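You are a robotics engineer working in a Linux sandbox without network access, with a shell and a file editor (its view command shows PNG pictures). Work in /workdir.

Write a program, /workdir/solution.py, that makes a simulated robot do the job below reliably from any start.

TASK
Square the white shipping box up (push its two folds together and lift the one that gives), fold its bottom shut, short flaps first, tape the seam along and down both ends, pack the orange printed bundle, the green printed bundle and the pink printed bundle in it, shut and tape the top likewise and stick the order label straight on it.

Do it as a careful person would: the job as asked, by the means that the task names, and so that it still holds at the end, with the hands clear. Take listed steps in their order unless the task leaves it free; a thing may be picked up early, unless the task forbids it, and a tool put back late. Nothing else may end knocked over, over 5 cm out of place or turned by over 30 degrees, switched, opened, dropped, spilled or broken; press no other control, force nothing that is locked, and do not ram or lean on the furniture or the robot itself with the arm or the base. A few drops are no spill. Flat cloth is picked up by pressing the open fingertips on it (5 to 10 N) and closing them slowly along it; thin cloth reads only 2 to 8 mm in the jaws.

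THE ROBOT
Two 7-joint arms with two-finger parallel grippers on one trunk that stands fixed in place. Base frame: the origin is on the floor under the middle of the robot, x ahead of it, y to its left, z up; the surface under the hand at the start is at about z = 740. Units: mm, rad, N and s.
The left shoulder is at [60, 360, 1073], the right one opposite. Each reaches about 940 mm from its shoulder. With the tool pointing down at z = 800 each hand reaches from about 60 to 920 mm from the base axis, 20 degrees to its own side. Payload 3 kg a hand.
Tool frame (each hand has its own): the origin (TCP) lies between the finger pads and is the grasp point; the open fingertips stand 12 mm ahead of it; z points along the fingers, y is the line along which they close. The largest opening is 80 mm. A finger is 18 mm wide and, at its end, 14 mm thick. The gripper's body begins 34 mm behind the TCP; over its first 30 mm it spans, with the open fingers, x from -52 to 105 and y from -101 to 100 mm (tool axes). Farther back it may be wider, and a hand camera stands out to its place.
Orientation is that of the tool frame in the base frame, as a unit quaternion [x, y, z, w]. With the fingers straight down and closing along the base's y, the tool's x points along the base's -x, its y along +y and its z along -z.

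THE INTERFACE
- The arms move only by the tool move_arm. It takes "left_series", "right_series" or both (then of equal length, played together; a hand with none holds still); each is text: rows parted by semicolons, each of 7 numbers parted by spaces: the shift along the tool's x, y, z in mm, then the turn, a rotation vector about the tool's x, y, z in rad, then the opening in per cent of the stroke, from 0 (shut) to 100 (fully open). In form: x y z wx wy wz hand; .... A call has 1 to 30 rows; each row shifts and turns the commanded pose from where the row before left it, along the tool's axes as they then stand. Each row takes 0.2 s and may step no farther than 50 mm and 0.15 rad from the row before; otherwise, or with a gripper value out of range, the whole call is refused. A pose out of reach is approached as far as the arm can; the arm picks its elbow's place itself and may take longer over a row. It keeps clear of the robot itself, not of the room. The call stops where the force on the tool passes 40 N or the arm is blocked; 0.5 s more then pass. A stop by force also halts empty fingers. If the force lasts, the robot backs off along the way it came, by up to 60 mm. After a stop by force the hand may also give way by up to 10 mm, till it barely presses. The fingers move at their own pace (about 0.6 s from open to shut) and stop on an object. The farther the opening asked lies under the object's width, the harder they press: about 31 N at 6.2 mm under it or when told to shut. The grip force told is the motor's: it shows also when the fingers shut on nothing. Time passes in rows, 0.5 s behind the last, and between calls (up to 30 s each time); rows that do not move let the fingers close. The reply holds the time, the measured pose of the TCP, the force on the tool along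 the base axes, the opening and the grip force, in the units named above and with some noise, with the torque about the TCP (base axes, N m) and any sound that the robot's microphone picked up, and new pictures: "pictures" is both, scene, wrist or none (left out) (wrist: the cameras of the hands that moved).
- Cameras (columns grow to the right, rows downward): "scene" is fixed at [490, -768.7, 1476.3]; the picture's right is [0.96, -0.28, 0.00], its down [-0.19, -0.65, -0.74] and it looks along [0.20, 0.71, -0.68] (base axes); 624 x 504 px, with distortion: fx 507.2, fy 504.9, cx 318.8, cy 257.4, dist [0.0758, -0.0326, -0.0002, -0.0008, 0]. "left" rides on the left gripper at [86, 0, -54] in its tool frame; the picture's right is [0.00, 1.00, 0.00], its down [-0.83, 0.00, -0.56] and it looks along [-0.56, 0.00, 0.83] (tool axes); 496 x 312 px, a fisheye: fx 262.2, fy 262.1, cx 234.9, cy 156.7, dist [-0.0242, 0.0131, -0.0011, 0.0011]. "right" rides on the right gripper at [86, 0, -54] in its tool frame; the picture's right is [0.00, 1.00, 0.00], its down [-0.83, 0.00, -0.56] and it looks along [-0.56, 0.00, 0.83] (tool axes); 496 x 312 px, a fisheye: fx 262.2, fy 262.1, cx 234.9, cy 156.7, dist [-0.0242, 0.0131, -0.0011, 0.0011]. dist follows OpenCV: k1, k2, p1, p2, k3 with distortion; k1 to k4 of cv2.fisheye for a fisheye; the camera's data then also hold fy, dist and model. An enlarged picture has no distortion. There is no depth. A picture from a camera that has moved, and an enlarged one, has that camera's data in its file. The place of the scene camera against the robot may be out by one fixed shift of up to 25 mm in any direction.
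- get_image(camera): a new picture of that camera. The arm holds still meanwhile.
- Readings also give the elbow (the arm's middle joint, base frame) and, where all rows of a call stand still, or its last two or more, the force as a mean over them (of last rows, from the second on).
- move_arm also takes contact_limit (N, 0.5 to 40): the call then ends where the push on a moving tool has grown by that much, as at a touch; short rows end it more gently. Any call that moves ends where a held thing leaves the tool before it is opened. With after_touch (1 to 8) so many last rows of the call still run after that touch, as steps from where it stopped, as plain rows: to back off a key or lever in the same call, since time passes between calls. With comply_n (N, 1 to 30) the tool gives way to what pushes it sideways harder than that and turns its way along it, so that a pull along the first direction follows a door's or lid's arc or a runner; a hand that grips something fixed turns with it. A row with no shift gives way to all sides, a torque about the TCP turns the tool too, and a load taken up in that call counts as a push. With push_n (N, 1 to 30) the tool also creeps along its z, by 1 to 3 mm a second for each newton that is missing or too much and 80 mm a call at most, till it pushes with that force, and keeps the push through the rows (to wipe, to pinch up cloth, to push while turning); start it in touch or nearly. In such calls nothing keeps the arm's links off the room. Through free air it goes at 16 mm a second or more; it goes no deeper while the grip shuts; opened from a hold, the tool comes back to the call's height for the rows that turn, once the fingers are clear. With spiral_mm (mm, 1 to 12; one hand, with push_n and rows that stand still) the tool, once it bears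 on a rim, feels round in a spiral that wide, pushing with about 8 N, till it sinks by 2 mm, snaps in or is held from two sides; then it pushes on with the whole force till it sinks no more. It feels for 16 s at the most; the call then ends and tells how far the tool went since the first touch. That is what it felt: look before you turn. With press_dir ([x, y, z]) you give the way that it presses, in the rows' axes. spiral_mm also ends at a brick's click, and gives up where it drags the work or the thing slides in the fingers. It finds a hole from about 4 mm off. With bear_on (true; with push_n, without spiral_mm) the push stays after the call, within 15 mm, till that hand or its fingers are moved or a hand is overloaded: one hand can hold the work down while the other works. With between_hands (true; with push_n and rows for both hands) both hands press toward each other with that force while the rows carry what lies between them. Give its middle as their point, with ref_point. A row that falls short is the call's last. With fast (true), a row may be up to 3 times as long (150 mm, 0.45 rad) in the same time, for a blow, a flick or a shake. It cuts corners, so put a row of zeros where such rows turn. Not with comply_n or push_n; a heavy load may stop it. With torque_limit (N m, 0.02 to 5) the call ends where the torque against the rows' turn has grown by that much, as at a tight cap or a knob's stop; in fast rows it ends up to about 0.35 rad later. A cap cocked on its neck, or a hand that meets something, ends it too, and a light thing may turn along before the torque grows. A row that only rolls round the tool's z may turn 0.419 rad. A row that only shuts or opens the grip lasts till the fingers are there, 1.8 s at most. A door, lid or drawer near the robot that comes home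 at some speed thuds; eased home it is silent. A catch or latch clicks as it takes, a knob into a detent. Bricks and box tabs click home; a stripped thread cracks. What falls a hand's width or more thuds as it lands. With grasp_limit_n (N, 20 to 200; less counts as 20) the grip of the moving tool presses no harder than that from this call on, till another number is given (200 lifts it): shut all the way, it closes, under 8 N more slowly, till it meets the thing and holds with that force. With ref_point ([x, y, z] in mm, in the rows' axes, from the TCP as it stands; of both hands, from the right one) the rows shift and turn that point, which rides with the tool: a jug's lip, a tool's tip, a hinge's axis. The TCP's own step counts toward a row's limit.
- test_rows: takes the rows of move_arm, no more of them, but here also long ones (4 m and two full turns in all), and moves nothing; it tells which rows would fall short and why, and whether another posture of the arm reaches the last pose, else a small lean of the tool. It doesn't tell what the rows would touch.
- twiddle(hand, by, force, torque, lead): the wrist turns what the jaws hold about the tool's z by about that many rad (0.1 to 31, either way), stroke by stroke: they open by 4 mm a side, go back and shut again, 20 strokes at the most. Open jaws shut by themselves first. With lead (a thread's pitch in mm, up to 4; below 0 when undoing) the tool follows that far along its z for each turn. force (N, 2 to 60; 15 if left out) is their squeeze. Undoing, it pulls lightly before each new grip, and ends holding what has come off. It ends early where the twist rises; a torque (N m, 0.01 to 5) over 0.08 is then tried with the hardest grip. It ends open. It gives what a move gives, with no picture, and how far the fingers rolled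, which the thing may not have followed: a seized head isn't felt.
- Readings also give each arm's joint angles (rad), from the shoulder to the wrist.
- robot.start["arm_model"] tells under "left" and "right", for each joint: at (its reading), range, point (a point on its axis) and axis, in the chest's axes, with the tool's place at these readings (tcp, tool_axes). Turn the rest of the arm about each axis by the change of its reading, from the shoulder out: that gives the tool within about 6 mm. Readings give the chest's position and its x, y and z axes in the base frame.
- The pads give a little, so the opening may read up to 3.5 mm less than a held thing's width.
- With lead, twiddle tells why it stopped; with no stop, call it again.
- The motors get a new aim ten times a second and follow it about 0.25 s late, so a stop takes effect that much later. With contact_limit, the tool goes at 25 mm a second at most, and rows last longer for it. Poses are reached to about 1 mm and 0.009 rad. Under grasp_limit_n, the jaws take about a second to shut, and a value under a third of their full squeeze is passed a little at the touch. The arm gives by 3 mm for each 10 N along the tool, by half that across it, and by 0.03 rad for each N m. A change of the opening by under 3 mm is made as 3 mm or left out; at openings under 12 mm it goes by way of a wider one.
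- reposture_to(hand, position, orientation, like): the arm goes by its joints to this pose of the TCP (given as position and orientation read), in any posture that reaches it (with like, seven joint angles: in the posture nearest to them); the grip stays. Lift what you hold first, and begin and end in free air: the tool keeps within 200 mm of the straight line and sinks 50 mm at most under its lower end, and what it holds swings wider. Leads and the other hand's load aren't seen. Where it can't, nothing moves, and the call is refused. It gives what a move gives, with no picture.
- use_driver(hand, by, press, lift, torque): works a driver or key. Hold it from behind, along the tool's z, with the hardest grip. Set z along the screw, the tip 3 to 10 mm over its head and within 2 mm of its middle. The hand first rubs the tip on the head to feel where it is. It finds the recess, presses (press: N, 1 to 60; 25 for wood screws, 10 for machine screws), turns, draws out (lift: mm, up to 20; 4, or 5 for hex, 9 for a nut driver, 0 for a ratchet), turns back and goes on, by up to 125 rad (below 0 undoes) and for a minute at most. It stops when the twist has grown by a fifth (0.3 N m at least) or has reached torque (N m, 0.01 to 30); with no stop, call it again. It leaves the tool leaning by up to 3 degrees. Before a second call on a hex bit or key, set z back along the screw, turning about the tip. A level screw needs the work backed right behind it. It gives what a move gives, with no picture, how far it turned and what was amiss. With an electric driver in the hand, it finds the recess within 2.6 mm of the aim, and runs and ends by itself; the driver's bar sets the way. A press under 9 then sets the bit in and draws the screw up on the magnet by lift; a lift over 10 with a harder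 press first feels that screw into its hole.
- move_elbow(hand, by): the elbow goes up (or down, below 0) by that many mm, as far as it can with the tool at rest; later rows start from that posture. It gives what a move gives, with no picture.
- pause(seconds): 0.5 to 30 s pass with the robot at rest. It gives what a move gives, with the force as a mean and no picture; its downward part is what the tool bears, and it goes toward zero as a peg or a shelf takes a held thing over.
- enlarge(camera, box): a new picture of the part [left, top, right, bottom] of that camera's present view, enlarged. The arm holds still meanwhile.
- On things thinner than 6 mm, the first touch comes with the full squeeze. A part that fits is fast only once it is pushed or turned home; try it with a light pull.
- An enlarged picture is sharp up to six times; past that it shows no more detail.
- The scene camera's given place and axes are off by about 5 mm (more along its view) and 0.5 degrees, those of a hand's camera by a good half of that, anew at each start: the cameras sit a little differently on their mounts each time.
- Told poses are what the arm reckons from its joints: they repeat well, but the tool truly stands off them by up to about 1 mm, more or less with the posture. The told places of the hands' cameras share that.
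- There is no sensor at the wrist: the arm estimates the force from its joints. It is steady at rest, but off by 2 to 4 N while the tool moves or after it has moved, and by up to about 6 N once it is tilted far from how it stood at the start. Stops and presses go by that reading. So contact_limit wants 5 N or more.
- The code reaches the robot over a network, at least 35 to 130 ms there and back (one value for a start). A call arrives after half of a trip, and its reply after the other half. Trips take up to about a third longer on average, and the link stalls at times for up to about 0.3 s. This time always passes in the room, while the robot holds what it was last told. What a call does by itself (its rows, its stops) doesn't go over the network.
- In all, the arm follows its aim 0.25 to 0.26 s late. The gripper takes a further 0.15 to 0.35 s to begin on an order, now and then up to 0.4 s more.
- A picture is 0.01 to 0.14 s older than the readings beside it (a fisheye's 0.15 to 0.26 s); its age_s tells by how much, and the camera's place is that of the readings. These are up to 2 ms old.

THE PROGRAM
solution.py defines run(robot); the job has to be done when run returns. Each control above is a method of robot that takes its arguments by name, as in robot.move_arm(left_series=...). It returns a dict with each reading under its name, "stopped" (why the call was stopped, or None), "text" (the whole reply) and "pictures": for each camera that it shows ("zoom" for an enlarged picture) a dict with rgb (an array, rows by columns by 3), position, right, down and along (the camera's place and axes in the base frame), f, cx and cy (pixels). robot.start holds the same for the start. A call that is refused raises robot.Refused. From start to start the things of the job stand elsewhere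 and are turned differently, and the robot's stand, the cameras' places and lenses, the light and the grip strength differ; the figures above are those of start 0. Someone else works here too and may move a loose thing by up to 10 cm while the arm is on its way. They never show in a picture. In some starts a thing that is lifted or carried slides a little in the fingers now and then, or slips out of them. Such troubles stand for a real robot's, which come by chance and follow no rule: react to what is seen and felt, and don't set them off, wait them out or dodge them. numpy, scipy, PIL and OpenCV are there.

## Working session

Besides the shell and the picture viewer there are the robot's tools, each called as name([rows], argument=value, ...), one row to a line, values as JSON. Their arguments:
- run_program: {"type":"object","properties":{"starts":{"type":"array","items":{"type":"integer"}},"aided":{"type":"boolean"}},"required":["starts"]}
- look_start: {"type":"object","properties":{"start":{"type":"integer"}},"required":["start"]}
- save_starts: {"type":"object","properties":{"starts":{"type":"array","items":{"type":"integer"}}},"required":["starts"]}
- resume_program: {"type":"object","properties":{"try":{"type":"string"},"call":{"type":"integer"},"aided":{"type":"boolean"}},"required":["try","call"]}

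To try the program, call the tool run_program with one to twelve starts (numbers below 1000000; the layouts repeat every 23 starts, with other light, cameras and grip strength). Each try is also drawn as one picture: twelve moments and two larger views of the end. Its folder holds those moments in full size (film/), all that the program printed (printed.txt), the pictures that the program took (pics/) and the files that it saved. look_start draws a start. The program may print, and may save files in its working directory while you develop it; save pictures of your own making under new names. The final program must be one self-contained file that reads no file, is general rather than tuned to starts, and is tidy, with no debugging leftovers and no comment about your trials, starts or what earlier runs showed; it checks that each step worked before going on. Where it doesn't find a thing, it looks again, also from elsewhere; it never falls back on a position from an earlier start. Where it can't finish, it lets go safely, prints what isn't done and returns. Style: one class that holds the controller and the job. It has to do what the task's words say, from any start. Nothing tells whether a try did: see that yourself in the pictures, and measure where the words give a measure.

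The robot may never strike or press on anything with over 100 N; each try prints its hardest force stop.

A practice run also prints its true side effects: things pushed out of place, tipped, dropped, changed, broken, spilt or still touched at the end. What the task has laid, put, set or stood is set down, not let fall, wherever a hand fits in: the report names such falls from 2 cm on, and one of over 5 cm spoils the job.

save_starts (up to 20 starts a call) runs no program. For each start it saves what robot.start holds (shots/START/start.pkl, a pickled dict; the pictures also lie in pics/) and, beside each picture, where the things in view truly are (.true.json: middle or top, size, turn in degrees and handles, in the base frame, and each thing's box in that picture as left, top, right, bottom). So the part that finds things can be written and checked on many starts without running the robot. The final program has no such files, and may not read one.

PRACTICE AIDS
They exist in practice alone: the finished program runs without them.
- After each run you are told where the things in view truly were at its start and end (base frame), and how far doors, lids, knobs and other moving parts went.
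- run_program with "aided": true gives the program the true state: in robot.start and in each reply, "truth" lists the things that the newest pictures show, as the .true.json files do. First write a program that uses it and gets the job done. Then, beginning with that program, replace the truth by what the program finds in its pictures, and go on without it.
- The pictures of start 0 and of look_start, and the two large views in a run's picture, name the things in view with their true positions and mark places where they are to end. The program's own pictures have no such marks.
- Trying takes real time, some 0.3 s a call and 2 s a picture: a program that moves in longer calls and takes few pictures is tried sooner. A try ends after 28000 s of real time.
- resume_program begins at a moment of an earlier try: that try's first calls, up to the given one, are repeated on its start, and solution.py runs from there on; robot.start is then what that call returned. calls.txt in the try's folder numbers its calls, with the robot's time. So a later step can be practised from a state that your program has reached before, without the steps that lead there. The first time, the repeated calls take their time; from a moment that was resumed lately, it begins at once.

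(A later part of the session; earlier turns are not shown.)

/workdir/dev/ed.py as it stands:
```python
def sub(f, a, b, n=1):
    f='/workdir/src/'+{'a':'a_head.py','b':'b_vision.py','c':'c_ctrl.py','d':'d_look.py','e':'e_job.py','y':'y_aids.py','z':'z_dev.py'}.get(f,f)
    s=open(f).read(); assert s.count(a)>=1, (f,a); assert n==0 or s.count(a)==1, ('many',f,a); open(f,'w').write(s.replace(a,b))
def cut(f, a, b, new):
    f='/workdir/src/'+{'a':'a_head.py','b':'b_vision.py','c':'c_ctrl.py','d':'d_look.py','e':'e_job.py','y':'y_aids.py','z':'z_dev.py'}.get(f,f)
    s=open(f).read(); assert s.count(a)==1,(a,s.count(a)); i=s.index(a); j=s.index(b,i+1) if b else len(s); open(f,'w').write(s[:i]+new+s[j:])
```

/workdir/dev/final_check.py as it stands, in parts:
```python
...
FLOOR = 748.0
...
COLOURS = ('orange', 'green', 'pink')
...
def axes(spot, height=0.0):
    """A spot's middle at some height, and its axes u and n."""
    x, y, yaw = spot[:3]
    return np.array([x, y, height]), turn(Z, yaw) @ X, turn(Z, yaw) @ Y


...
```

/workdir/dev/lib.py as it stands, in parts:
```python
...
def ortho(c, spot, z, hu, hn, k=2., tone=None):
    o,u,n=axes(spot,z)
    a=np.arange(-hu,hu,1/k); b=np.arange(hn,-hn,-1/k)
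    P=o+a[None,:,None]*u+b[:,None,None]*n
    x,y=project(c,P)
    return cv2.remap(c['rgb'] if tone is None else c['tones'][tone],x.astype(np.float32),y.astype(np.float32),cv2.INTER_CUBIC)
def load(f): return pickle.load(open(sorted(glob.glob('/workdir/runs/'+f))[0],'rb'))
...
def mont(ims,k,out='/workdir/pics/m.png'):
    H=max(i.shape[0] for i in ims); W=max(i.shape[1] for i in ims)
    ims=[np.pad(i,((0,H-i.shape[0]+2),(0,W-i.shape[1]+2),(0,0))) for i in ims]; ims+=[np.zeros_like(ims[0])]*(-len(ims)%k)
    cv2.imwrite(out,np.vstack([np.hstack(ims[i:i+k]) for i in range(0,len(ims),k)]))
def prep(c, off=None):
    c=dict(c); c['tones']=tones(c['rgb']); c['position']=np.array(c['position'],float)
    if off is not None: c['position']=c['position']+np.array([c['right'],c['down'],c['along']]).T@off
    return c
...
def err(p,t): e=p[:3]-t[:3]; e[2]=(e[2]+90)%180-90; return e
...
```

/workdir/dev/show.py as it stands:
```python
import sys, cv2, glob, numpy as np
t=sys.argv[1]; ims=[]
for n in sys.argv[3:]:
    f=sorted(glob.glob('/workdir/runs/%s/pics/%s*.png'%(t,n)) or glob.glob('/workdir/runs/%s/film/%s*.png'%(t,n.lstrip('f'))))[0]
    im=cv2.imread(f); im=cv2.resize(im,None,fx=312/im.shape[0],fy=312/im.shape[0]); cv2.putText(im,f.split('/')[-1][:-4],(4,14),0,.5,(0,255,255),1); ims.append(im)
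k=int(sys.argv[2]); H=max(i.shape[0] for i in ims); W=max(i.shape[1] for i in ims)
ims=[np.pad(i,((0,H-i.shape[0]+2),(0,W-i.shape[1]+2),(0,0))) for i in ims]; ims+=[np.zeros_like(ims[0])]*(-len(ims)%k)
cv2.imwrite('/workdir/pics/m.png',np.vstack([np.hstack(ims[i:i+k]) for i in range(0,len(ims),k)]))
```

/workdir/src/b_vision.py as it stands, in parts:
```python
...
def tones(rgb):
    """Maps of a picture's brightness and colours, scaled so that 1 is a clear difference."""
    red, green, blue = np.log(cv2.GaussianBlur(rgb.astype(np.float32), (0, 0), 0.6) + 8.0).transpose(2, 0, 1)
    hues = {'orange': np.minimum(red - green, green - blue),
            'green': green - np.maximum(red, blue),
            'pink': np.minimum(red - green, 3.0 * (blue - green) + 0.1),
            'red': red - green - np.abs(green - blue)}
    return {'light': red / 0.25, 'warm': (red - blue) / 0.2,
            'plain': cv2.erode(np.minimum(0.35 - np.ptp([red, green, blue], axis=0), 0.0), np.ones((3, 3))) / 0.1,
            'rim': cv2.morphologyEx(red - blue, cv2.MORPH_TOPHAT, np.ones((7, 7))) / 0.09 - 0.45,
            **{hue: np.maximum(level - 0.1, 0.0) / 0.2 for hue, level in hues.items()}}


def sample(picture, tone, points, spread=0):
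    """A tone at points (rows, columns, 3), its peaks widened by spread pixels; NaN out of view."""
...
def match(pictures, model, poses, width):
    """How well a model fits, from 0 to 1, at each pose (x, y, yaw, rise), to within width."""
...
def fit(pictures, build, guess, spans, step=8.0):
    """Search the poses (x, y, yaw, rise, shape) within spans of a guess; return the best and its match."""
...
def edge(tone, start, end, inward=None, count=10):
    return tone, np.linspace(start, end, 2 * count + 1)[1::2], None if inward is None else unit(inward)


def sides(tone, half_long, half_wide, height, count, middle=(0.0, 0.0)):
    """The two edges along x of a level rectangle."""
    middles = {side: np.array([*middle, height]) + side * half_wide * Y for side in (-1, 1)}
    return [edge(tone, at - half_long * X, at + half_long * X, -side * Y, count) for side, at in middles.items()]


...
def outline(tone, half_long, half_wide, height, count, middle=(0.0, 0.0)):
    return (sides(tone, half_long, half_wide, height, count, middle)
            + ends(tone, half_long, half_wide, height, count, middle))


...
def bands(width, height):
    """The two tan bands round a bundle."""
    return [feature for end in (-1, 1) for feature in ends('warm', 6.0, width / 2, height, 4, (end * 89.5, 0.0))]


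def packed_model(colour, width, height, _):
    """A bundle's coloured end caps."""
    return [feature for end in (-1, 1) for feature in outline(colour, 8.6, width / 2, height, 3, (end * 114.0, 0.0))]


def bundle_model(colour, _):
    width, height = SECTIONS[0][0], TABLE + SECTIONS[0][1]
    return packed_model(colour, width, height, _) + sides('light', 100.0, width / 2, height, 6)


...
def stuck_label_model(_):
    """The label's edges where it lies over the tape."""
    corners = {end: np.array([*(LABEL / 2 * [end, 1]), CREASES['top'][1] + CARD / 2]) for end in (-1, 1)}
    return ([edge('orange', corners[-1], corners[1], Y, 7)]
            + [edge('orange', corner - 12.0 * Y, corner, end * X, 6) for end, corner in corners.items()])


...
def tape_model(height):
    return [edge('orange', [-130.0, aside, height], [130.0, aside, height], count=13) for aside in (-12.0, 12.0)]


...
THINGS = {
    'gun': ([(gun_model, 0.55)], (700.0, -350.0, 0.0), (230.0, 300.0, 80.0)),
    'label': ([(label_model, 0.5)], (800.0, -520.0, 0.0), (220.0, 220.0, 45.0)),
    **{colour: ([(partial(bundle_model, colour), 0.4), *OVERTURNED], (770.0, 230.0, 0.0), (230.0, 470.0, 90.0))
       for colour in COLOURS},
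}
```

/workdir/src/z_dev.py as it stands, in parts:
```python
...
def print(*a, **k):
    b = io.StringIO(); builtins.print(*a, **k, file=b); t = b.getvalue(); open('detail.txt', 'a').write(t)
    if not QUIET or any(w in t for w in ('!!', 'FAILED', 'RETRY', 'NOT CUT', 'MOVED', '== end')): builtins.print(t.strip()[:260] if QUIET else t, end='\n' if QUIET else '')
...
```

View /workdir/pics/m.png

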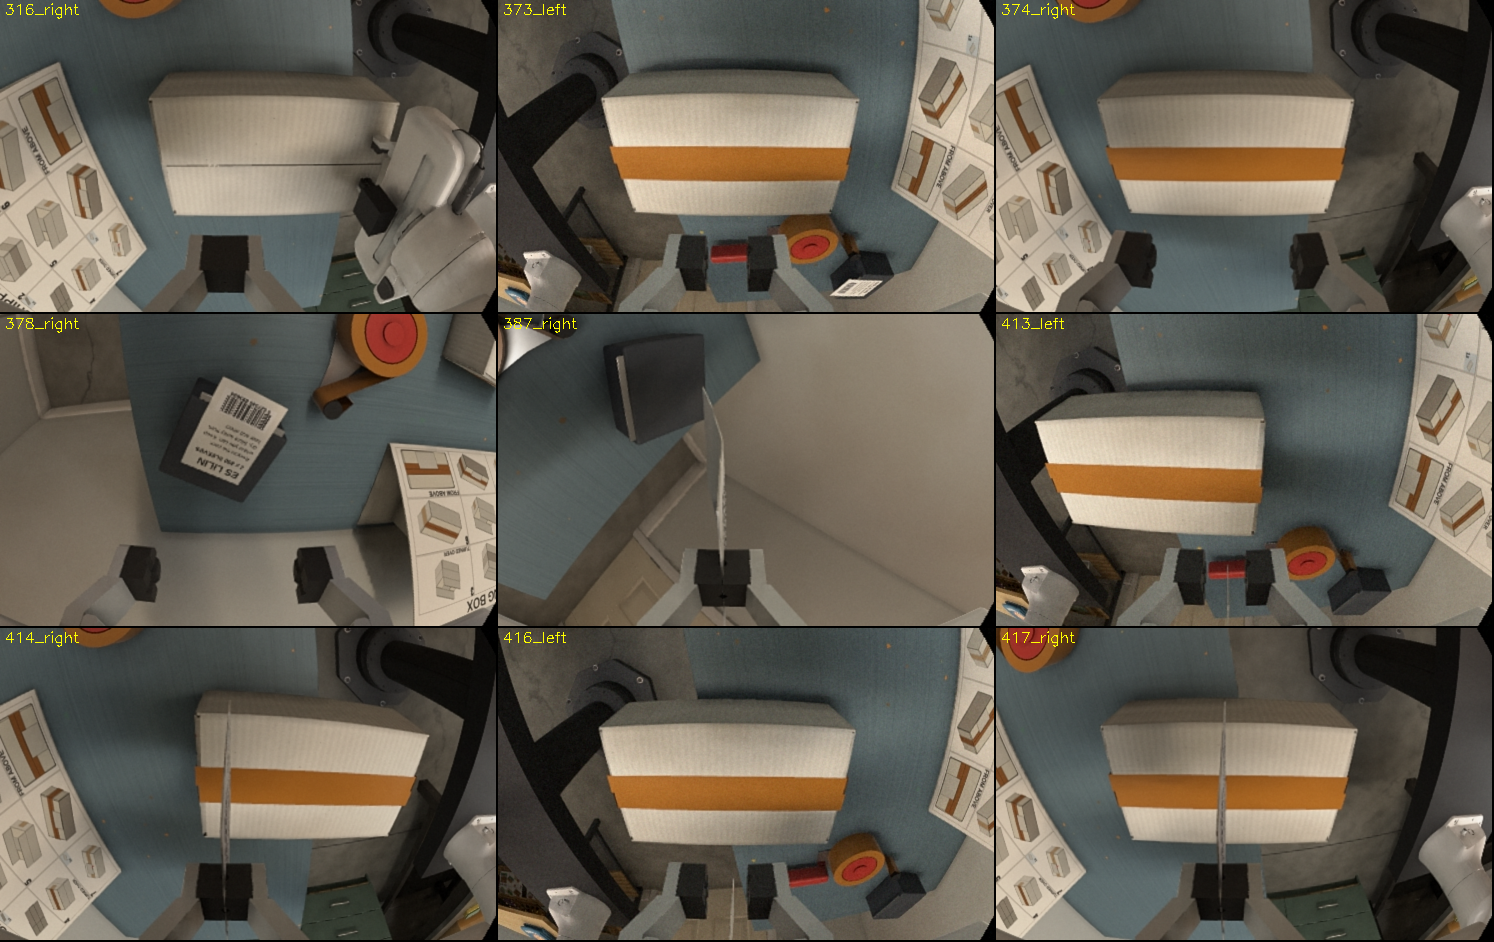

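```bash
cd /workdir/dev && ls ../runs/100_start22/pics | grep png | tail -32 | tr '\n' ' '; echo; ls ../runs/100_start106/pics | grep png | tail -24 | tr '\n' ' '; echo;  grep -v move_arm ../runs/100_start22/calls.txt | tail -62 | awk '{printf "%s:%s:%s ", $1,$2,substr($4,1,4)}'
```

```text
111_right.png 114_right.png 166_right.png 169_left.png 170_right.png 189_left.png 190_right.png 198_left.png 199_right.png 204_left.png 224_left.png 225_right.png 231_left.png 235_left.png 239_left.png 253_left.png 265_right.png 272_left.png 273_right.png 279_left.png 283_left.png 287_left.png 291_left.png 295_left.png 304_left.png 305_right.png 310_left.png 314_left.png 318_left.png 322_left.png 331_left.png 332_right.png 
311_left.png 315_right.png 318_right.png 320_right.png 328_left.png 329_right.png 334_left.png 339_left.png 341_left.png 343_left.png 347_right.png 349_right.png 351_right.png 360_left.png 361_right.png 366_left.png 370_left.png 372_left.png 374_left.png 379_right.png 381_right.png 383_right.png 391_left.png 392_right.png 
156:445.1:repo 157:447.4:repo 159:452.7:get_ 160:452.8:get_ 167:470.0:get_ 168:470.1:get_ 170:475.4:repo 171:477.7:repo 173:480.0:get_ 175:482.0:repo 188:519.5:repo 189:520.3:repo 191:524.8:get_ 192:525.0:get_ 194:530.3:repo 195:532.5:repo 197:534.8:get_ 199:538.0:repo 201:540.3:get_ 203:543.7:repo 205:546.0:get_ 207:550.0:repo 208:550.8:repo 215:571.6:repo 216:572.5:repo 218:575.1:get_ 220:577.1:repo 229:606.8:get_ 236:623.5:get_ 237:623.6:get_ 239:628.6:repo 240:630.9:repo 242:633.5:get_ 244:637.5:repo 246:638.9:get_ 248:642.1:repo 250:644.3:get_ 252:647.6:repo 254:649.7:get_ 256:652.8:repo 258:655.1:get_ 260:658.5:repo 263:661.7:repo 264:662.5:repo 266:667.1:get_ 267:667.2:get_ 269:672.3:repo 270:674.6:repo 272:676.8:get_ 274:680.1:repo 276:682.5:get_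 278:686.1:repo 280:688.4:get_ 282:691.9:repo 284:694.2:get_ 286:697.5:repo 289:700.8:repo 290:701.6:repo 292:706.1:get_ 293:706.3:get_ 296:713.0:repo 297:715.4:repo 
```

```bash
cd /workdir/dev && python3 show.py 100_start22 3 204 224 231 235 239 253 265 272 279
```

```text
(no output)
```

View /workdir/pics/m.png

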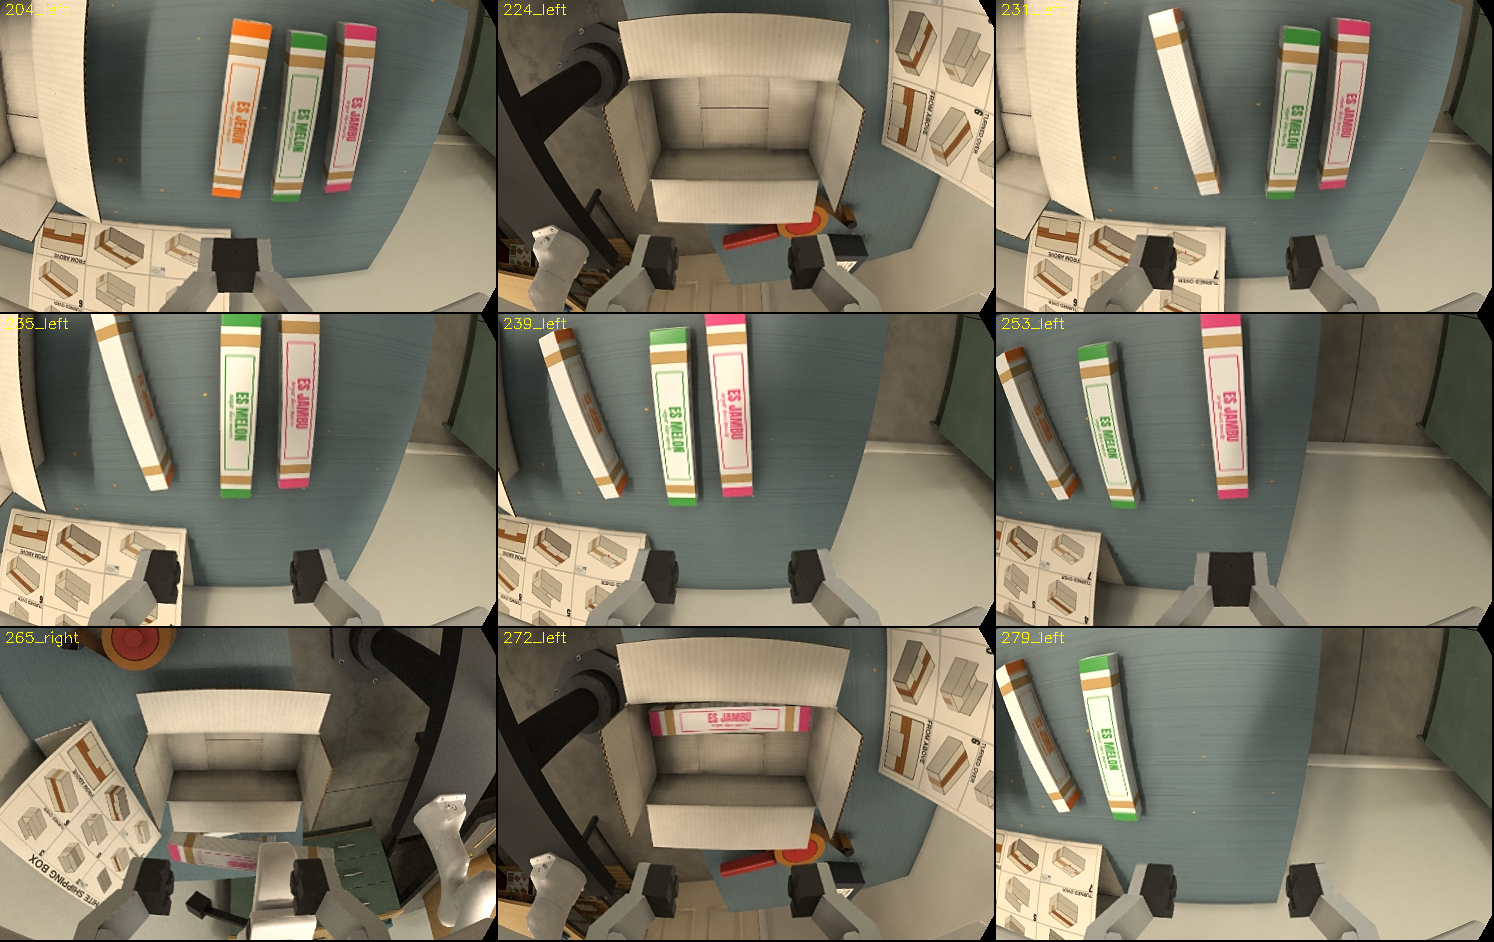

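```bash
cd /workdir/dev && ls ../runs/100_start106/pics | grep png | tail -36 | head -14 | tr '\n' ' '; python3 show.py 100_start106 3 f08 f09 f10 311 315 328 329 334 360; cat ../runs/100_start22/pics/231_left.json | tr -d ' \n' | cut -c1-600
```

```text
243_right.png 248_left.png 261_right.png 270_left.png 271_right.png 276_left.png 289_right.png 296_left.png 297_right.png 303_left.png 307_left.png 309_left.png 311_left.png 315_right.png {"position":[586.9,262.6,1054.4],"right":[0.0012,1.0,0.0016],"down":[0.826,-0.0018,0.5636],"along":[0.5636,0.0007,-0.826],"f":262.2,"cx":234.9,"cy":156.7,"fy":262.1,"dist":[-0.0242,0.0131,-0.0011,0.0011],"model":"fisheye","age_s":0.207}
```

View /workdir/pics/m.png

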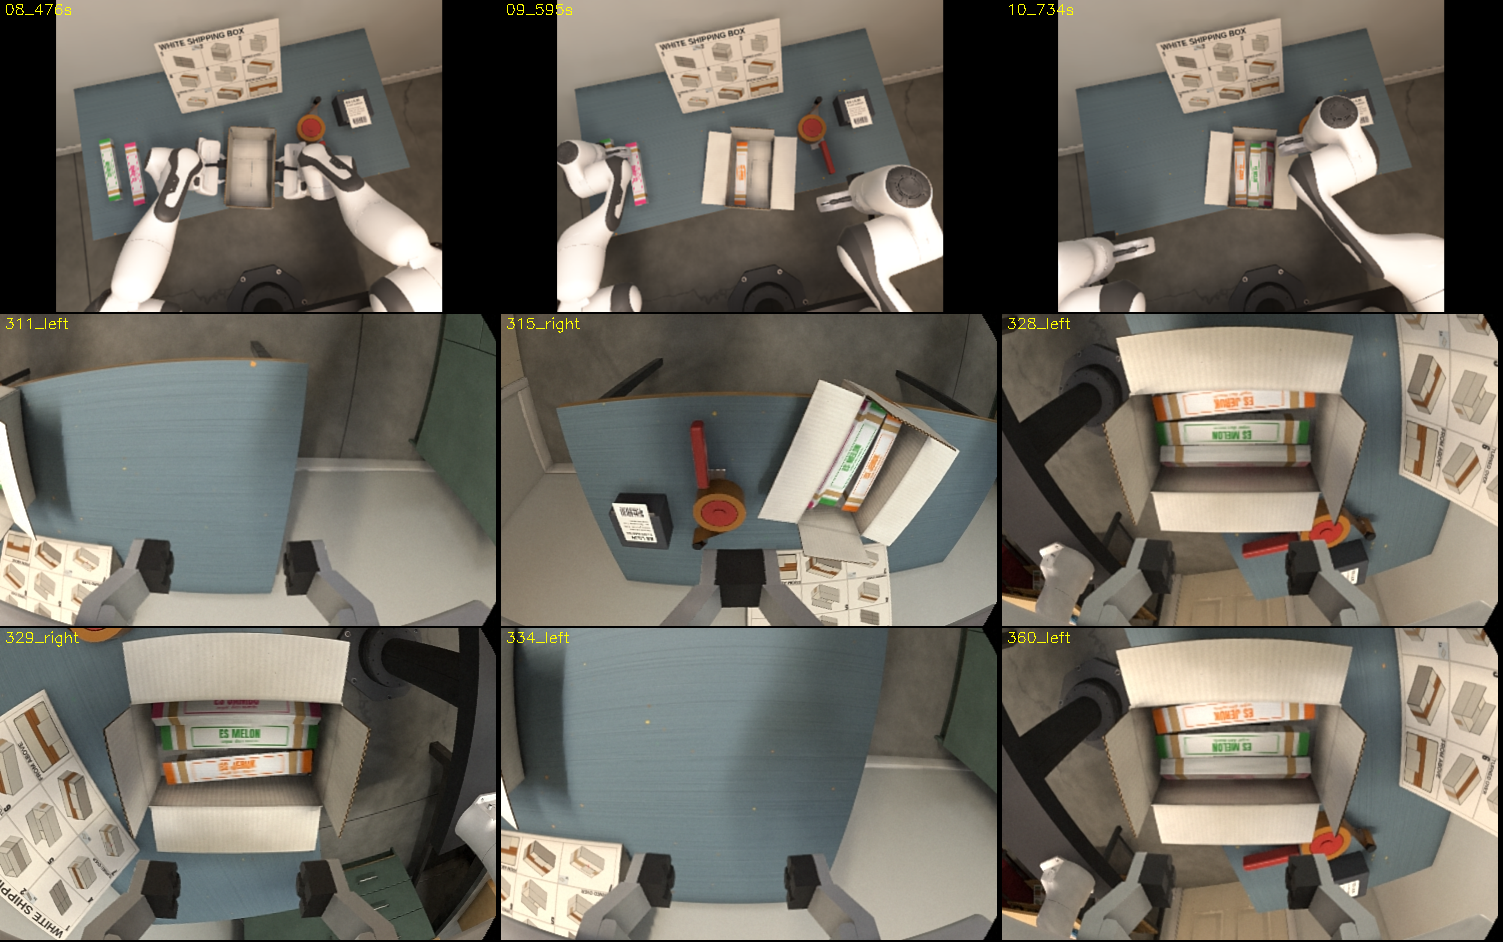

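```bash
cd /workdir/dev && cat >> lib.py <<'E'
def pic(t, n):
    f=sorted(glob.glob('/workdir/runs/%s/pics/%03d_*.png'%(t,n)))[0]; c=json.load(open(f[:-4]+'.json'))
    c={k:np.array(v) if isinstance(v,list) else v for k,v in c.items()}; c['rgb']=cv2.imread(f)[:,:,::-1].copy(); return prep(c)
E
cat > tmp_a.py <<'E'
from lib import *
def parts(P,model,pose):
    o={}
    for f in model: o.setdefault(f[0],[]).append(f)
    return {k:round(float(match(P,v,np.float32([pose]),3.2)[0]),2) for k,v in o.items()}
for n,guess,spans in (231,(723,264,-8),(136,136,90)),(235,(770,230,0),(230,470,90)),(239,(770,230,0),(230,470,90)):
    P=[pic('100_start22',n)]
    for m,least in THINGS['orange'][0]:
        pose,q=fit(P,m,[*guess,0,0],[*spans,0,0]); print(n,pose[:3],'%.2f'%q,parts(P,m(0),pose))
    m=THINGS['orange'][0][2][0]; pose,q=fit(P,m,[712,214,10,0,0],[16,16,8,0,0]); print('   true',pose[:3],'%.2f'%q,parts(P,m(0),pose))
P=[pic('100_start22',231)]
mont([cv2.resize(ortho(P[0],(712,214,10),782,140,40,3)[:,:,::-1],None,fx=1,fy=1),np.repeat(np.clip(ortho(P[0],(712,214,10),782,140,40,3,'warm')*60,0,255).astype(np.uint8)[:,:,None],3,2)],1)
E
python3 tmp_a.py
```

```text
231 [760.6  337.    -0.63] 0.51 {'orange': 0.27, 'light': 0.98}
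231 [718.6  410.8    3.55] 0.43 {'warm': 0.99, 'light': 1.0, 'plain': -1.0}
231 [715.4  212.6    9.87] 0.71 {'warm': 0.99, 'light': 0.99, 'plain': -0.0}
   true [715.4 212.6  10. ] 0.71 {'warm': 0.99, 'light': 0.99, 'plain': -0.0}
235 [743.  411.4   4.2] 0.53 {'orange': 0.29, 'light': 1.0}
235 [719.6  410.8    3.51] 0.48 {'warm': 0.99, 'light': 0.75, 'plain': -0.5}
235 [715.6  212.4   10.02] 0.61 {'warm': 0.99, 'light': 0.74, 'plain': -0.0}
   true [715.6 212.4  10. ] 0.61 {'warm': 0.99, 'light': 0.74, 'plain': -0.0}
239 [743.  411.4   3.4] 0.51 {'orange': 0.26, 'light': 1.0}
239 [716.   411.     3.06] 0.43 {'warm': 0.85, 'light': 0.73, 'plain': -0.5}
239 [715.  211.6   9.9] 0.71 {'warm': 0.99, 'light': 0.99, 'plain': -0.0}
   true [715.  211.6  10. ] 0.71 {'warm': 0.99, 'light': 0.99, 'plain': -0.0}
```

View /workdir/pics/m.png

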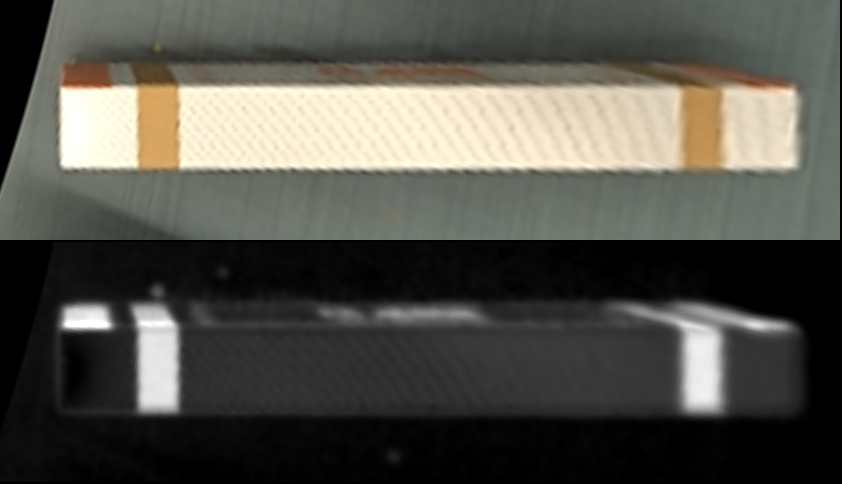

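```bash
cd /workdir/dev && nproc && ls ../runs | sed 's/_.*//' | sort | uniq -c | awk '$1>1{printf "%s(%s) ",$2,$1}'; cat > tmp_a.py <<'E'
from lib import *
from multiprocessing import Pool
cv2.setNumThreads(1)
def modelB(colour,_): return bundle_model(colour,_)+bands(42.,768.)
def job(f):
    d=pickle.load(open(f,'rb')); P=[prep(p) for p in d['pictures'].values()]; T=d['truth']; out=[]
    B={c:T[c+' printed bundle'] for c in COLOURS if c+' printed bundle' in T and abs(T[c+' printed bundle']['centre'][2]-754)<1.5 and T[c+' printed bundle']['tilt']<5}
    for c,t in B.items():
        g=[*t['centre'][:2],t['yaw'],0,0]
        pts=axes(g,768)[0]+np.array([[[-120],[120]]])*axes(g)[1]
        if not any(np.isfinite(sample(p,'light',pts)).all() for p in P): continue
        for c2 in COLOURS:
            r=[]
            for m in (bundle_model,modelB):
                pose,q=fit(P,partial(m,c2),g,[40,16,8,0,0]); r+=[q,match(P,packed_model(c2,42.,768.,0),np.float32([pose]),3.2)[0]]
            out.append((f[14:],c,c2,*r))
    return out
fs=[f for f in sorted(glob.glob('/workdir/runs/0[89]*/v*_search.pkl')+glob.glob('/workdir/runs/0[89]*/v*_look_at.pkl'))]
print(len(fs))
with Pool(4) as p: R=sum(p.map(job,fs,8),[])
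pickle.dump(R,open('R.pkl','wb'))
for kind in 'search','look_at':
  for c2 in COLOURS:
    for true in True,False:
        A=np.array([r[3:] for r in R if r[2]==c2 and (r[1]==c2)==true and kind in r[0]])
        print(kind,c2,true,len(A),*[np.percentile(A[:,k],[0,2,10,50] if true else [50,90,98,100]) for k in range(4)])
E
time python3 tmp_a.py
```

```text
2
061(4) 062(6) 064(7) 065(2) 067(4) 072(8) 084(8) 088(8) 094(7) 098(8) 100(10) 399
search orange True 31 [0.44 0.5  0.68 0.78] [0.36 0.36 0.57 0.74] [0.36 0.38 0.57 0.8 ] [0.35 0.35 0.57 0.74]
search orange False 83 [0.34 0.39 0.43 0.43] [0.09 0.14 0.15 0.15] [0.45 0.49 0.53 0.53] [0.   0.   0.01 0.04]
search green True 31 [0.47 0.53 0.6  0.75] [0.42 0.44 0.58 0.7 ] [0.44 0.48 0.65 0.78] [0.43 0.44 0.58 0.7 ]
search green False 83 [0.3  0.33 0.33 0.33] [0. 0. 0. 0.] [0.45 0.49 0.53 0.53] [0. 0. 0. 0.]
search pink True 52 [0.64 0.66 0.78 0.84] [0.53 0.56 0.77 0.85] [0.46 0.49 0.7  0.85] [0.48 0.53 0.77 0.85]
search pink False 62 [0.29 0.31 0.32 0.33] [0. 0. 0. 0.] [0.45 0.47 0.49 0.49] [0. 0. 0. 0.]
look_at orange True 50 [0.47 0.68 0.78 0.97] [0.47 0.58 0.72 0.96] [0.48 0.64 0.83 0.98] [0.47 0.58 0.72 0.96]
look_at orange False 197 [0.43 0.49 0.51 0.54] [0.16 0.25 0.28 0.31] [0.53 0.53 0.54 0.54] [0.   0.   0.   0.01]
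look_at green True 76 [0.28 0.81 0.91 0.96] [0.37 0.73 0.87 0.95] [0.24 0.85 0.92 0.97] [0.35 0.73 0.87 0.95]
look_at green False 171 [0.33 0.33 0.33 0.4 ] [0.   0.   0.   0.12] [0.53 0.53 0.54 0.54] [0. 0. 0. 0.]
look_at pink True 121 [0.49 0.6  0.94 0.99] [0.29 0.47 0.91 1.  ] [0.57 0.63 0.95 0.99] [0.29 0.47 0.91 0.99]
look_at pink False 126 [0.33 0.33 0.33 0.33] [0. 0. 0. 0.] [0.53 0.54 0.54 0.54] [0. 0. 0. 0.]
real	1m37.393s
user	3m11.644s
sys	0m0.636s
```

```bash
cd /workdir/dev && cat > tmp_a.py <<'E'
from lib import *
from multiprocessing import Pool
cv2.setNumThreads(1)
def modelB(colour,_):
    caps=[f for end in (-1,1) for f in outline(colour,8.6,21.,768.,6,(end*114.,0.))]
    return caps+sides('light',100.,21.,768.,4)+bands(42.,768.)
def job(f):
    d=pickle.load(open(f,'rb')); P=[prep(p) for p in d['pictures'].values()]; T=d['truth']; out=[]
    B={c:T[c+' printed bundle'] for c in COLOURS if c+' printed bundle' in T and abs(T[c+' printed bundle']['centre'][2]-754)<1.5 and T[c+' printed bundle']['tilt']<5}
    for c,t in B.items():
        g=[*t['centre'][:2],t['yaw'],0,0]
        pts=axes(g,768)[0]+np.array([[[-120],[120]]])*axes(g)[1]
        if not any(np.isfinite(sample(p,'light',pts)).all() for p in P): continue
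        for c2 in {c,'orange'}:
            pose,q=fit(P,partial(modelB,c2),g,[40,16,8,0,0]); e=np.abs(err(pose,np.array(g)))
            out.append((f[14:],c,c2,q,np.hypot(*e[:2]),e[2]))
    return out
fs=[f for f in sorted(glob.glob('/workdir/runs/0[89]*/v*_search.pkl')+glob.glob('/workdir/runs/0[89]*/v*_look_at.pkl'))]
with Pool(2) as p: R=sum(p.map(job,fs,8),[])
for kind in 'search','look_at':
  for c2 in COLOURS:
    for true in True,False:
        A=np.array([r[3:] for r in R if r[2]==c2 and (r[1]==c2)==true and kind in r[0]])
        if len(A): print(kind,c2,true,len(A),np.percentile(A[:,0],[0,2,10,50] if true else [50,90,98,100]), A[A[:,0]>0.45,1:].max(0) if true else '')
print([(r[0],r[1],round(r[3],2)) for r in R if r[1]==r[2] and r[3]<0.5])
def caps_area(P,box,colour,lo=98):
    c,u,n=axes(box,FLOOR+35); a=np.r_[np.arange(lo,132,2.),-np.arange(lo,132,2.)]; b=np.arange(-84,85,2.)
    pts=c+a[:,None,None]*u+b[None,:,None]*n
    return [max(4*np.sum(sample(p,colour,pts)>th) for p in P) for th in (0.8,1.5)]
O=[]
for f in sorted(glob.glob('/workdir/runs/0[789]*/v*_box.pkl')):
    d=pickle.load(open(f,'rb')); T=d['truth']; fl=[t for n,t in T.items() if 'front top flap' in n or 'back top flap' in n]
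    if not fl or fl[0]['now']>-50 or len(d['pictures'])<2: continue
    sh=[t['now'] for n,t in T.items() if 'left top flap' in n or 'right top flap' in n]
    P=[prep(p) for p in d['pictures'].values()]
    ins={c for c in COLOURS if c+' printed bundle' in T and np.linalg.norm(np.array(T[c+' printed bundle']['centre'][:2])-d['box'][:2])<70}
    for c in COLOURS: O.append((f[14:],c,c in ins,max(sh)>30,*caps_area(P,d['box'],c)))
for c in COLOURS:
    for ins,cov in (True,False),(False,False),(None,True):
        A=np.array([o[4:] for o in O if o[1]==c and ins in (None,o[2]) and o[3]==cov]); print(c,ins,cov,len(A),*[np.percentile(A[:,k],[0,5,50,95,100]).astype(int) for k in (0,1)])
print([o for o in O if o[2] and not o[3] and o[5]<150])
P=[pic('100_start106',328),pic('100_start106',329)]; print([caps_area(P,(690,-67,-16),c) for c in COLOURS])
E
time python3 tmp_a.py
```

```text
search orange True 31 [0.34 0.34 0.54 0.76] [4.44 0.79]
search orange False 83 [0.28 0.3  0.33 0.34] 
search green True 31 [0.42 0.44 0.61 0.73] [4.47 0.57]
search pink True 52 [0.45 0.49 0.71 0.84] [6.1  0.79]
look_at orange True 50 [0.48 0.6  0.78 0.96] [5.38 1.02]
look_at orange False 197 [0.33 0.35 0.37 0.4 ] 
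look_at green True 76 [0.28 0.79 0.89 0.94] [5.76 1.02]
look_at pink True 121 [0.51 0.53 0.93 0.99] [5.09 0.79]
[('084_start12/v03_search.pkl', 'orange', np.float64(0.34)), ('084_start12/v03_search.pkl', 'green', np.float64(0.42)), ('084_start5/v03_search.pkl', 'orange', np.float64(0.35)), ('084_start5/v03_search.pkl', 'green', np.float64(0.49)), ('084_start5/v03_search.pkl', 'pink', np.float64(0.48)), ('088_start3/v27_look_at.pkl', 'orange', np.float64(0.48)), ('088_start5/v03_search.pkl', 'orange', np.float64(0.35)), ('088_start5/v03_search.pkl', 'green', np.float64(0.45)), ('088_start5/v03_search.pkl', 'pink', np.float64(0.45)), ('094_start3/v25_look_at.pkl', 'green', np.float64(0.28))]
orange True False 134 [ 968 1477 1616 1833 2104] [   0 1158 1280 1404 1480]
orange False False 40 [0 0 0 0 0] [0 0 0 0 0]
orange None True 43 [   0    0   96 2143 2244] [   0    0   44 1515 1560]
green True False 82 [   0  884 1200 1395 1440] [   0  654  928 1139 1152]
green False False 92 [0 0 0 0 0] [0 0 0 0 0]
green None True 43 [  0   0   0  11 660] [  0   0   0   0 528]
pink True False 38 [   0  612 1436 1626 1680] [   0  513 1244 1434 1464]
pink False False 136 [0 0 0 0 0] [0 0 0 0 0]
pink None True 43 [  0   0   0  47 696] [  0   0   0  27 608]
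[('084_start16/v29_box.pkl', 'orange', True, False, np.int64(968), np.int64(0)), ('084_start16/v29_box.pkl', 'green', True, False, np.int64(0), np.int64(0)), ('084_start16/v29_box.pkl', 'pink', True, False, np.int64(0), np.int64(0)), ('093_start19/v35_box.pkl', 'green', True, False, np.int64(0), np.int64(0)), ('093_start19/v38_box.pkl', 'green', True, False, np.int64(0), np.int64(0)), ('094_start10/v32_box.pkl', 'pink', True, False, np.int64(0), np.int64(0))]
[[np.int64(1720), np.int64(1360)], [np.int64(1268), np.int64(1012)], [np.int64(748), np.int64(636)]]
real	0m37.911s
user	1m9.794s
sys	0m0.694s
```

```bash
cd /workdir/dev && cat > tmp_e.py <<'E'
from ed import *
cut('b', "    hues = {'orange'", "    return {'light'", """    hues = {'tape': np.minimum(red - green, green - blue),
            'orange': np.minimum(red - green, green - blue) - 0.18,
            'green': green - np.maximum(red, blue),
            'pink': np.minimum(red - green, 3.0 * (blue - green) + 0.1),
            'red': red - green - np.abs(green - blue)}
""")
sub('b', "edge('orange', corners[-1]", "edge('tape', corners[-1]")
sub('b', "edge('orange', corner - 12.0", "edge('tape', corner - 12.0")
sub('b', "edge('orange', [-130.0", "edge('tape', [-130.0")
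sub('b', "sides('light', 100.0, width / 2, height, 6)", "sides('light', 100.0, width / 2, height, 3)")
E
python3 tmp_e.py; cat > tmp_a.py <<'E'
from lib import *
from multiprocessing import Pool
cv2.setNumThreads(1)
def job(f):
    d=pickle.load(open(f,'rb')); P=[prep(p) for p in d['pictures'].values()]; T=d['truth']; out=[]
    B={c:T[c+' printed bundle'] for c in COLOURS if c+' printed bundle' in T and abs(T[c+' printed bundle']['centre'][2]-754)<1.5 and T[c+' printed bundle']['tilt']<5}
    for c,t in B.items():
        g=[*t['centre'][:2],t['yaw'],0,0]
        pts=axes(g,768)[0]+np.array([[[-120],[120]]])*axes(g)[1]
        if not any(np.isfinite(sample(p,'light',pts)).all() for p in P): continue
        for c2 in COLOURS:
            pose,q=fit(P,partial(bundle_model,c2),g,[40,16,8,0,0]); e=np.abs(err(pose,np.array(g)))
            out.append((f[14:],c,c2,q,np.hypot(*e[:2]),e[2]))
    return out
fs=[f for f in sorted(glob.glob('/workdir/runs/0[89]*/v*_search.pkl')+glob.glob('/workdir/runs/0[89]*/v*_look_at.pkl'))]
with Pool(2) as p: R=sum(p.map(job,fs,8),[])
for kind in 'search','look_at':
  for c2 in COLOURS:
    A,B=[np.array([r[3:] for r in R if r[2]==c2 and (r[1]==c2)==true and kind in r[0]]) for true in (True,False)]
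    print(kind,c2,len(A),np.percentile(A[:,0],[0,2,10,50]), A[A[:,0]>0.35,1:].max(0), 'false',np.percentile(B[:,0],[50,98,100]))
def caps_area(P,box,colour,lo=98):
    c,u,n=axes(box,FLOOR+35); a=np.r_[np.arange(lo,132,2.),-np.arange(lo,132,2.)]; b=np.arange(-84,85,2.)
    pts=c+a[:,None,None]*u+b[None,:,None]*n
    return int(max(4*np.sum(sample(p,colour,pts)>0.6) for p in P))
O=[]
for f in sorted(glob.glob('/workdir/runs/0[789]*/v*_box.pkl')):
    d=pickle.load(open(f,'rb')); T=d['truth']; fl=[t for n,t in T.items() if 'front top flap' in n or 'back top flap' in n]
    if not fl or fl[0]['now']>-50 or len(d['pictures'])<2: continue
    sh=[t['now'] for n,t in T.items() if 'left top flap' in n or 'right top flap' in n]
    P=[prep(p) for p in d['pictures'].values()]
    if max(sh)>30:
        a=[caps_area(P,d['box'],c) for c in COLOURS]
        if max(a)>20: print(f[14:],sh,a)
    else: O+=[(c in {n.split()[0] for n,t in T.items() if 'bundle' in n and np.linalg.norm(np.array(t['centre'][:2])-d['box'][:2])<70},caps_area(P,d['box'],c)) for c in COLOURS]
O=np.array(O); print(np.sort(O[O[:,0]==1,1])[:20],O[O[:,0]==0,1].max())
E
time python3 tmp_a.py
```

```text
search orange 31 [0.28 0.33 0.42 0.51] [5.77 1.36] false [0.18 0.21 0.21]
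search green 31 [0.45 0.49 0.59 0.73] [4.47 0.57] false [0.18 0.21 0.21]
search pink 52 [0.6  0.62 0.78 0.85] [6.4  0.79] false [0.18 0.2  0.25]
look_at orange 50 [0.43 0.53 0.58 0.83] [6.4  0.79] false [0.2  0.22 0.23]
look_at green 76 [0.32 0.76 0.9  0.96] [5.63 1.13] false [0.2 0.2 0.3]
look_at pink 121 [0.41 0.54 0.93 0.99] [5.09 0.91] false [0.2 0.2 0.3]
072_start1/v29_box.pkl [74.7, 76.8] [56, 0, 0]
072_start10/v30_box.pkl [75.8, 75.3] [48, 0, 0]
084_start17/v34_box.pkl [79.0, 78.9] [68, 0, 0]
084_start5/v29_box.pkl [1.4, 78.8] [692, 704, 716]
086_start4/v38_box.pkl [74.8, 76.3] [44, 0, 0]
088_start16/v29_box.pkl [74.0, 76.5] [44, 0, 0]
088_start18/v28_box.pkl [76.9, 74.9] [32, 0, 76]
088_start19/v31_box.pkl [75.3, 75.7] [76, 0, 0]
088_start3/v29_box.pkl [-1.1, 108.5] [1400, 0, 0]
088_start3/v32_box.pkl [-2.0, 112.1] [820, 32, 0]
088_start3/v37_box.pkl [-2.0, 112.1] [1536, 100, 0]
088_start3/v42_box.pkl [-2.0, 112.1] [1560, 44, 0]
088_start3/v47_box.pkl [-2.0, 112.1] [1528, 68, 0]
088_start4/v29_box.pkl [74.2, 75.5] [48, 0, 0]
088_start5/v28_box.pkl [72.6, 75.7] [60, 0, 36]
088_start8/v33_box.pkl [64.3, 64.3] [144, 0, 0]
091_start19/v45_box.pkl [74.1, 76.0] [80, 0, 12]
092_start19/v45_box.pkl [74.6, 74.4] [104, 0, 0]
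093_start19/v39_box.pkl [71.2, 71.2] [88, 0, 56]
094_start0/v27_box.pkl [76.7, 75.9] [36, 0, 0]
094_start1/v28_box.pkl [74.0, 73.7] [60, 0, 0]
094_start10/v33_box.pkl [71.2, 71.2] [104, 0, 0]
094_start3/v34_box.pkl [71.9, 77.6] [88, 0, 48]
094_start7/v26_box.pkl [72.5, 75.2] [36, 0, 4]
094_start8/v26_box.pkl [73.6, 74.6] [40, 0, 0]
098_start25/v29_box.pkl [74.0, 73.6] [24, 0, 0]
098_start28/v28_box.pkl [76.3, 75.0] [48, 0, 28]
098_start29/v28_box.pkl [77.4, 76.0] [40, 0, 0]
098_start30/v26_box.pkl [75.8, 74.0] [96, 0, 0]
098_start35/v29_box.pkl [74.6, 74.9] [52, 0, 0]
[   0    0    0    0    0    0  484  784  800  964 1044 1088 1104 1112 1132 1136 1136 1140 1148 1160] 0
real	0m44.132s
user	1m24.549s
sys	0m0.916s
```

```bash
cd /workdir/dev && sed -i 's/green - blue) - 0.18/green - blue) - 0.11/' ../src/b_vision.py && sed -i 's/if max(a)>20/if 150<max(a)<600/' tmp_a.py && python3 tmp_a.py | grep -v "green\|pink"
```

```text
search orange 31 [0.34 0.38 0.51 0.63] [5.95 1.02] false [0.19 0.21 0.21]
look_at orange 50 [0.45 0.57 0.68 0.91] [6.4  0.79] false [0.22 0.28 0.3 ]
088_start8/v33_box.pkl [64.3, 64.3] [156, 0, 0]
[   0    0    0    0    0   24  484  784  800  964 1044 1104 1112 1136 1160 1160 1160 1176 1176 1180] 0
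```

```bash
cd /workdir/dev && sed -i 's/green - blue) - 0.11/green - blue) - 0.12/' ../src/b_vision.py && cat > tmp_a.py <<'E'
from lib import *
def area(P,box,tone,lo,th):
    c,u,n=axes(box,FLOOR+35); a=np.r_[np.arange(lo,132,2.),-np.arange(lo,132,2.)]; b=np.arange(-84,85,2.)
    pts=c+a[:,None,None]*u+b[None,:,None]*n
    return int(np.mean([4*np.sum(sample(p,tone,pts)>th) for p in P]))
G=[]
for run in sorted(glob.glob('/workdir/runs/0[789]*')):
    last=None
    for f in sorted(glob.glob(run+'/v*_box.pkl')):
        d=pickle.load(open(f,'rb')); T=d['truth']; fl=[t for n,t in T.items() if 'front top flap' in n or 'back top flap' in n]
        if not fl or fl[0]['now']>-50 or len(d['pictures'])<2: continue
        if max(t['now'] for n,t in T.items() if 'left top flap' in n or 'right top flap' in n)>30: continue
        P=[prep(p) for p in d['pictures'].values()]
        k=sum('bundle' in n and np.linalg.norm(np.array(t['centre'][:2])-d['box'][:2])<70 for n,t in T.items())
        A=np.array([area(P,d['box'],'tape',60,th) for th in (0.3,0.5,0.7)])
        if last: G.append((k-last[0],*(A-last[1]),f[14:]))
        if k==0: G.append((-5,*A,''))
        last=k,A
for dk in -5,0,1:
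    A=np.array([g[1:4] for g in G if g[0]==dk]); print(dk,len(A),*[np.percentile(A[:,k],[0,3,10,50,100]).astype(int) for k in range(3)])
print([(g[-1],int(g[2])) for g in G if g[0]==1 and g[2]<500])
for a in 270,296,328:
    P=[pic('100_start106',a),pic('100_start106',a+1)]; print(area(P,(690,-67,-16),'tape',60,.5))
E
python3 tmp_a.py
```

```text
-5 40 [ 0  0  0  0 36] [0 0 0 0 2] [0 0 0 0 0]
0 30 [-2200  -327   -36     1    40] [-2164  -340   -34     0    86] [-1414  -227   -36     0    78]
1 106 [ 366  594  695 1015 4020] [ 274  347  467  817 3330] [ -36    6  112  538 2770]
[('072_start10/v26_box.pkl', 494), ('072_start7/v28_box.pkl', 274), ('072_start7/v31_box.pkl', 380), ('084_start16/v25_box.pkl', 346), ('088_start16/v25_box.pkl', 470), ('088_start5/v24_box.pkl', 454), ('093_start19/v38_box.pkl', 464), ('094_start0/v23_box.pkl', 434), ('094_start10/v27_box.pkl', 488), ('094_start11/v25_box.pkl', 356), ('094_start7/v22_box.pkl', 388), ('094_start7/v25_box.pkl', 364), ('094_start8/v22_box.pkl', 498), ('098_start33/v24_box.pkl', 288), ('098_start33/v27_box.pkl', 334)]
3274
3888
3882
```

```bash
cd /workdir && cp solution.py dev/final_100.py && cat > solution.py <<'E'
import cv2
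def run(robot):
    print({k: robot.start[k] for k in ('time', 'right_position', 'right_contact_force')})
    r = robot.get_image(camera='scene')
    print([(t['name'], t['centre'], t['yaw']) for t in r['truth'] if t['name'] in ('white shipping box', 'order label')])
    robot.get_image(camera='left'); robot.get_image(camera='right')
E
sed -n '335,347p' runs/100_start20/calls.txt | tr '\n' ';'
```

```text
335 937.2 s get_image;336 942.5 s move_arm;337 946.5 s move_arm;338 948.9 s move_arm;339 949.9 s move_arm;340 951.9 s move_arm;341 953.9 s move_arm;342 958.6 s move_arm;343 961.0 s move_arm;344 961.1 s get_image;345 963.3 s reposture_to;346 965.9 s move_arm;347 969.3 s move_arm;
```

resume_program(try="100_start20", call=346, aided=true)

```text
start 20: the program ran to its end; ended at 966 s after 3 calls; force stops 0; side effects: order label is still touched; picture: runs/101_start20/film.png
truly, at the start (base frame, mm): white shipping box middle [650.0, 159.0, 742.0], turned -66.0 degrees; orange printed bundle middle [795.0, 350.0, 754.0], turned -2.0 degrees; white shipping box inside top [614.0, 143.0, 823.0], turned -66.0 degrees; green printed bundle middle [734.0, 437.0, 754.0], turned 10.0 degrees; pink printed bundle middle [742.0, 565.0, 754.0], turned 14.0 degrees; order label middle [896.0, -387.0, 815.0], turned -117.0 degrees; white shipping box back bottom flap middle [638.0, -22.0, 751.0], turned to 0.0 degrees (shut 90.0, open 0.0); white shipping box back wall middle [716.0, 14.0, 751.0], turned to 178.0 degrees (shut 90.0, open 0.0); red tape gun middle [733.0, -215.0, 769.0], turned -3.0 degrees; white shipping box front bottom flap middle [572.0, 123.0, 742.0], turned to 0.0 degrees (shut 90.0, open 0.0); white shipping box left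 wall middle [627.0, 209.0, 748.0], turned to 2.0 degrees (shut 90.0, open 0.0); white shipping box left top flap middle [702.0, 243.0, 748.0], turned to 0.0 degrees (shut 90.0, open 0.0); white shipping box left bottom flap middle [552.0, 175.0, 748.0], turned to 0.0 degrees (shut 90.0, open 0.0); white shipping box back top flap middle [795.0, 49.0, 751.0], turned to 0.0 degrees (shut 90.0, open 0.0); white shipping box front top flap middle [729.0, 195.0, 742.0], turned to 0.0 degrees (shut 90.0, open 0.0)
truly, at the end (base frame, mm): white shipping box middle [645.0, -49.0, 787.0], turned 171.0 degrees; order label middle [676.0, -9.0, 911.0], turned -98.0 degrees; white shipping box front top flap middle [651.0, -9.0, 833.0], turned to 90.2 degrees (shut 90.0, open 0.0); white shipping box back top flap middle [659.0, 73.0, 833.0], turned to 90.3 degrees (shut 90.0, open 0.0); white shipping box right top flap middle [560.0, 47.0, 829.0], turned to 90.0 degrees (shut 90.0, open 0.0); white shipping box left top flap middle [750.0, 17.0, 829.0], turned to 90.0 degrees (shut 90.0, open 0.0); white shipping box back wall middle [665.0, 113.0, 787.0], turned to 91.4 degrees (shut 90.0, open 0.0); white shipping box right wall middle [520.0, 52.0, 787.0], turned to 88.6 degrees (shut 90.0, open 0.0); white shipping box left wall middle [790.0, 12.0, 787.0], turned to 88.6 degrees (shut 90.0, open 0.0); red tape gun middle [729.0, -213.0, 769.0], turned -2.0 degrees; box leaflet middle [1038.0, 76.0, 873.0], turned -91.0 degrees
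truly, parts that move: white shipping box back bottom flap turns from 90 (shut) to 0 (open) degrees: 0 at the start, -0.5 to 90.5 on the way, 90 at the end; white shipping box back wall turns from 90 (shut) to 0 (open) degrees: 178 at the start, 45 to 178 on the way, 91.4 at the end; white shipping box front bottom flap turns from 90 (shut) to 0 (open) degrees: 0 at the start, 0 to 90.4 on the way, 90 at the end; white shipping box left wall turns from 90 (shut) to 0 (open) degrees: 2 at the start, 2 to 135 on the way, 88.6 at the end; white shipping box left top flap turns from 90 (shut) to 0 (open) degrees: 0 at the start, 0 to 126.4 on the way, 90 at the end; white shipping box left bottom flap turns from 90 (shut) to 0 (open) degrees: 0 at the start, 0 to 151.7 on the way, 89.8 at the end; white shipping box back top flap turns from 90 (shut) to 0 (open) degrees: 0 at the start, -147.3 to 90.3 on the way, 90.3 at the end; white shipping box front top flap turns from 90 (shut) to 0 (open) degrees: 0 at the start, -149.4 to 90.3 on the way, 90.2 at the end
{'time': 965.9, 'right_position': [644.0, -6.4, 954.8], 'right_contact_force': [1.0, -2.0, -1.0]}
[('white shipping box', [645.0, -49.0, 787.0], 171.0), ('order label', [676.0, -9.0, 911.0], -98.0)]
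```

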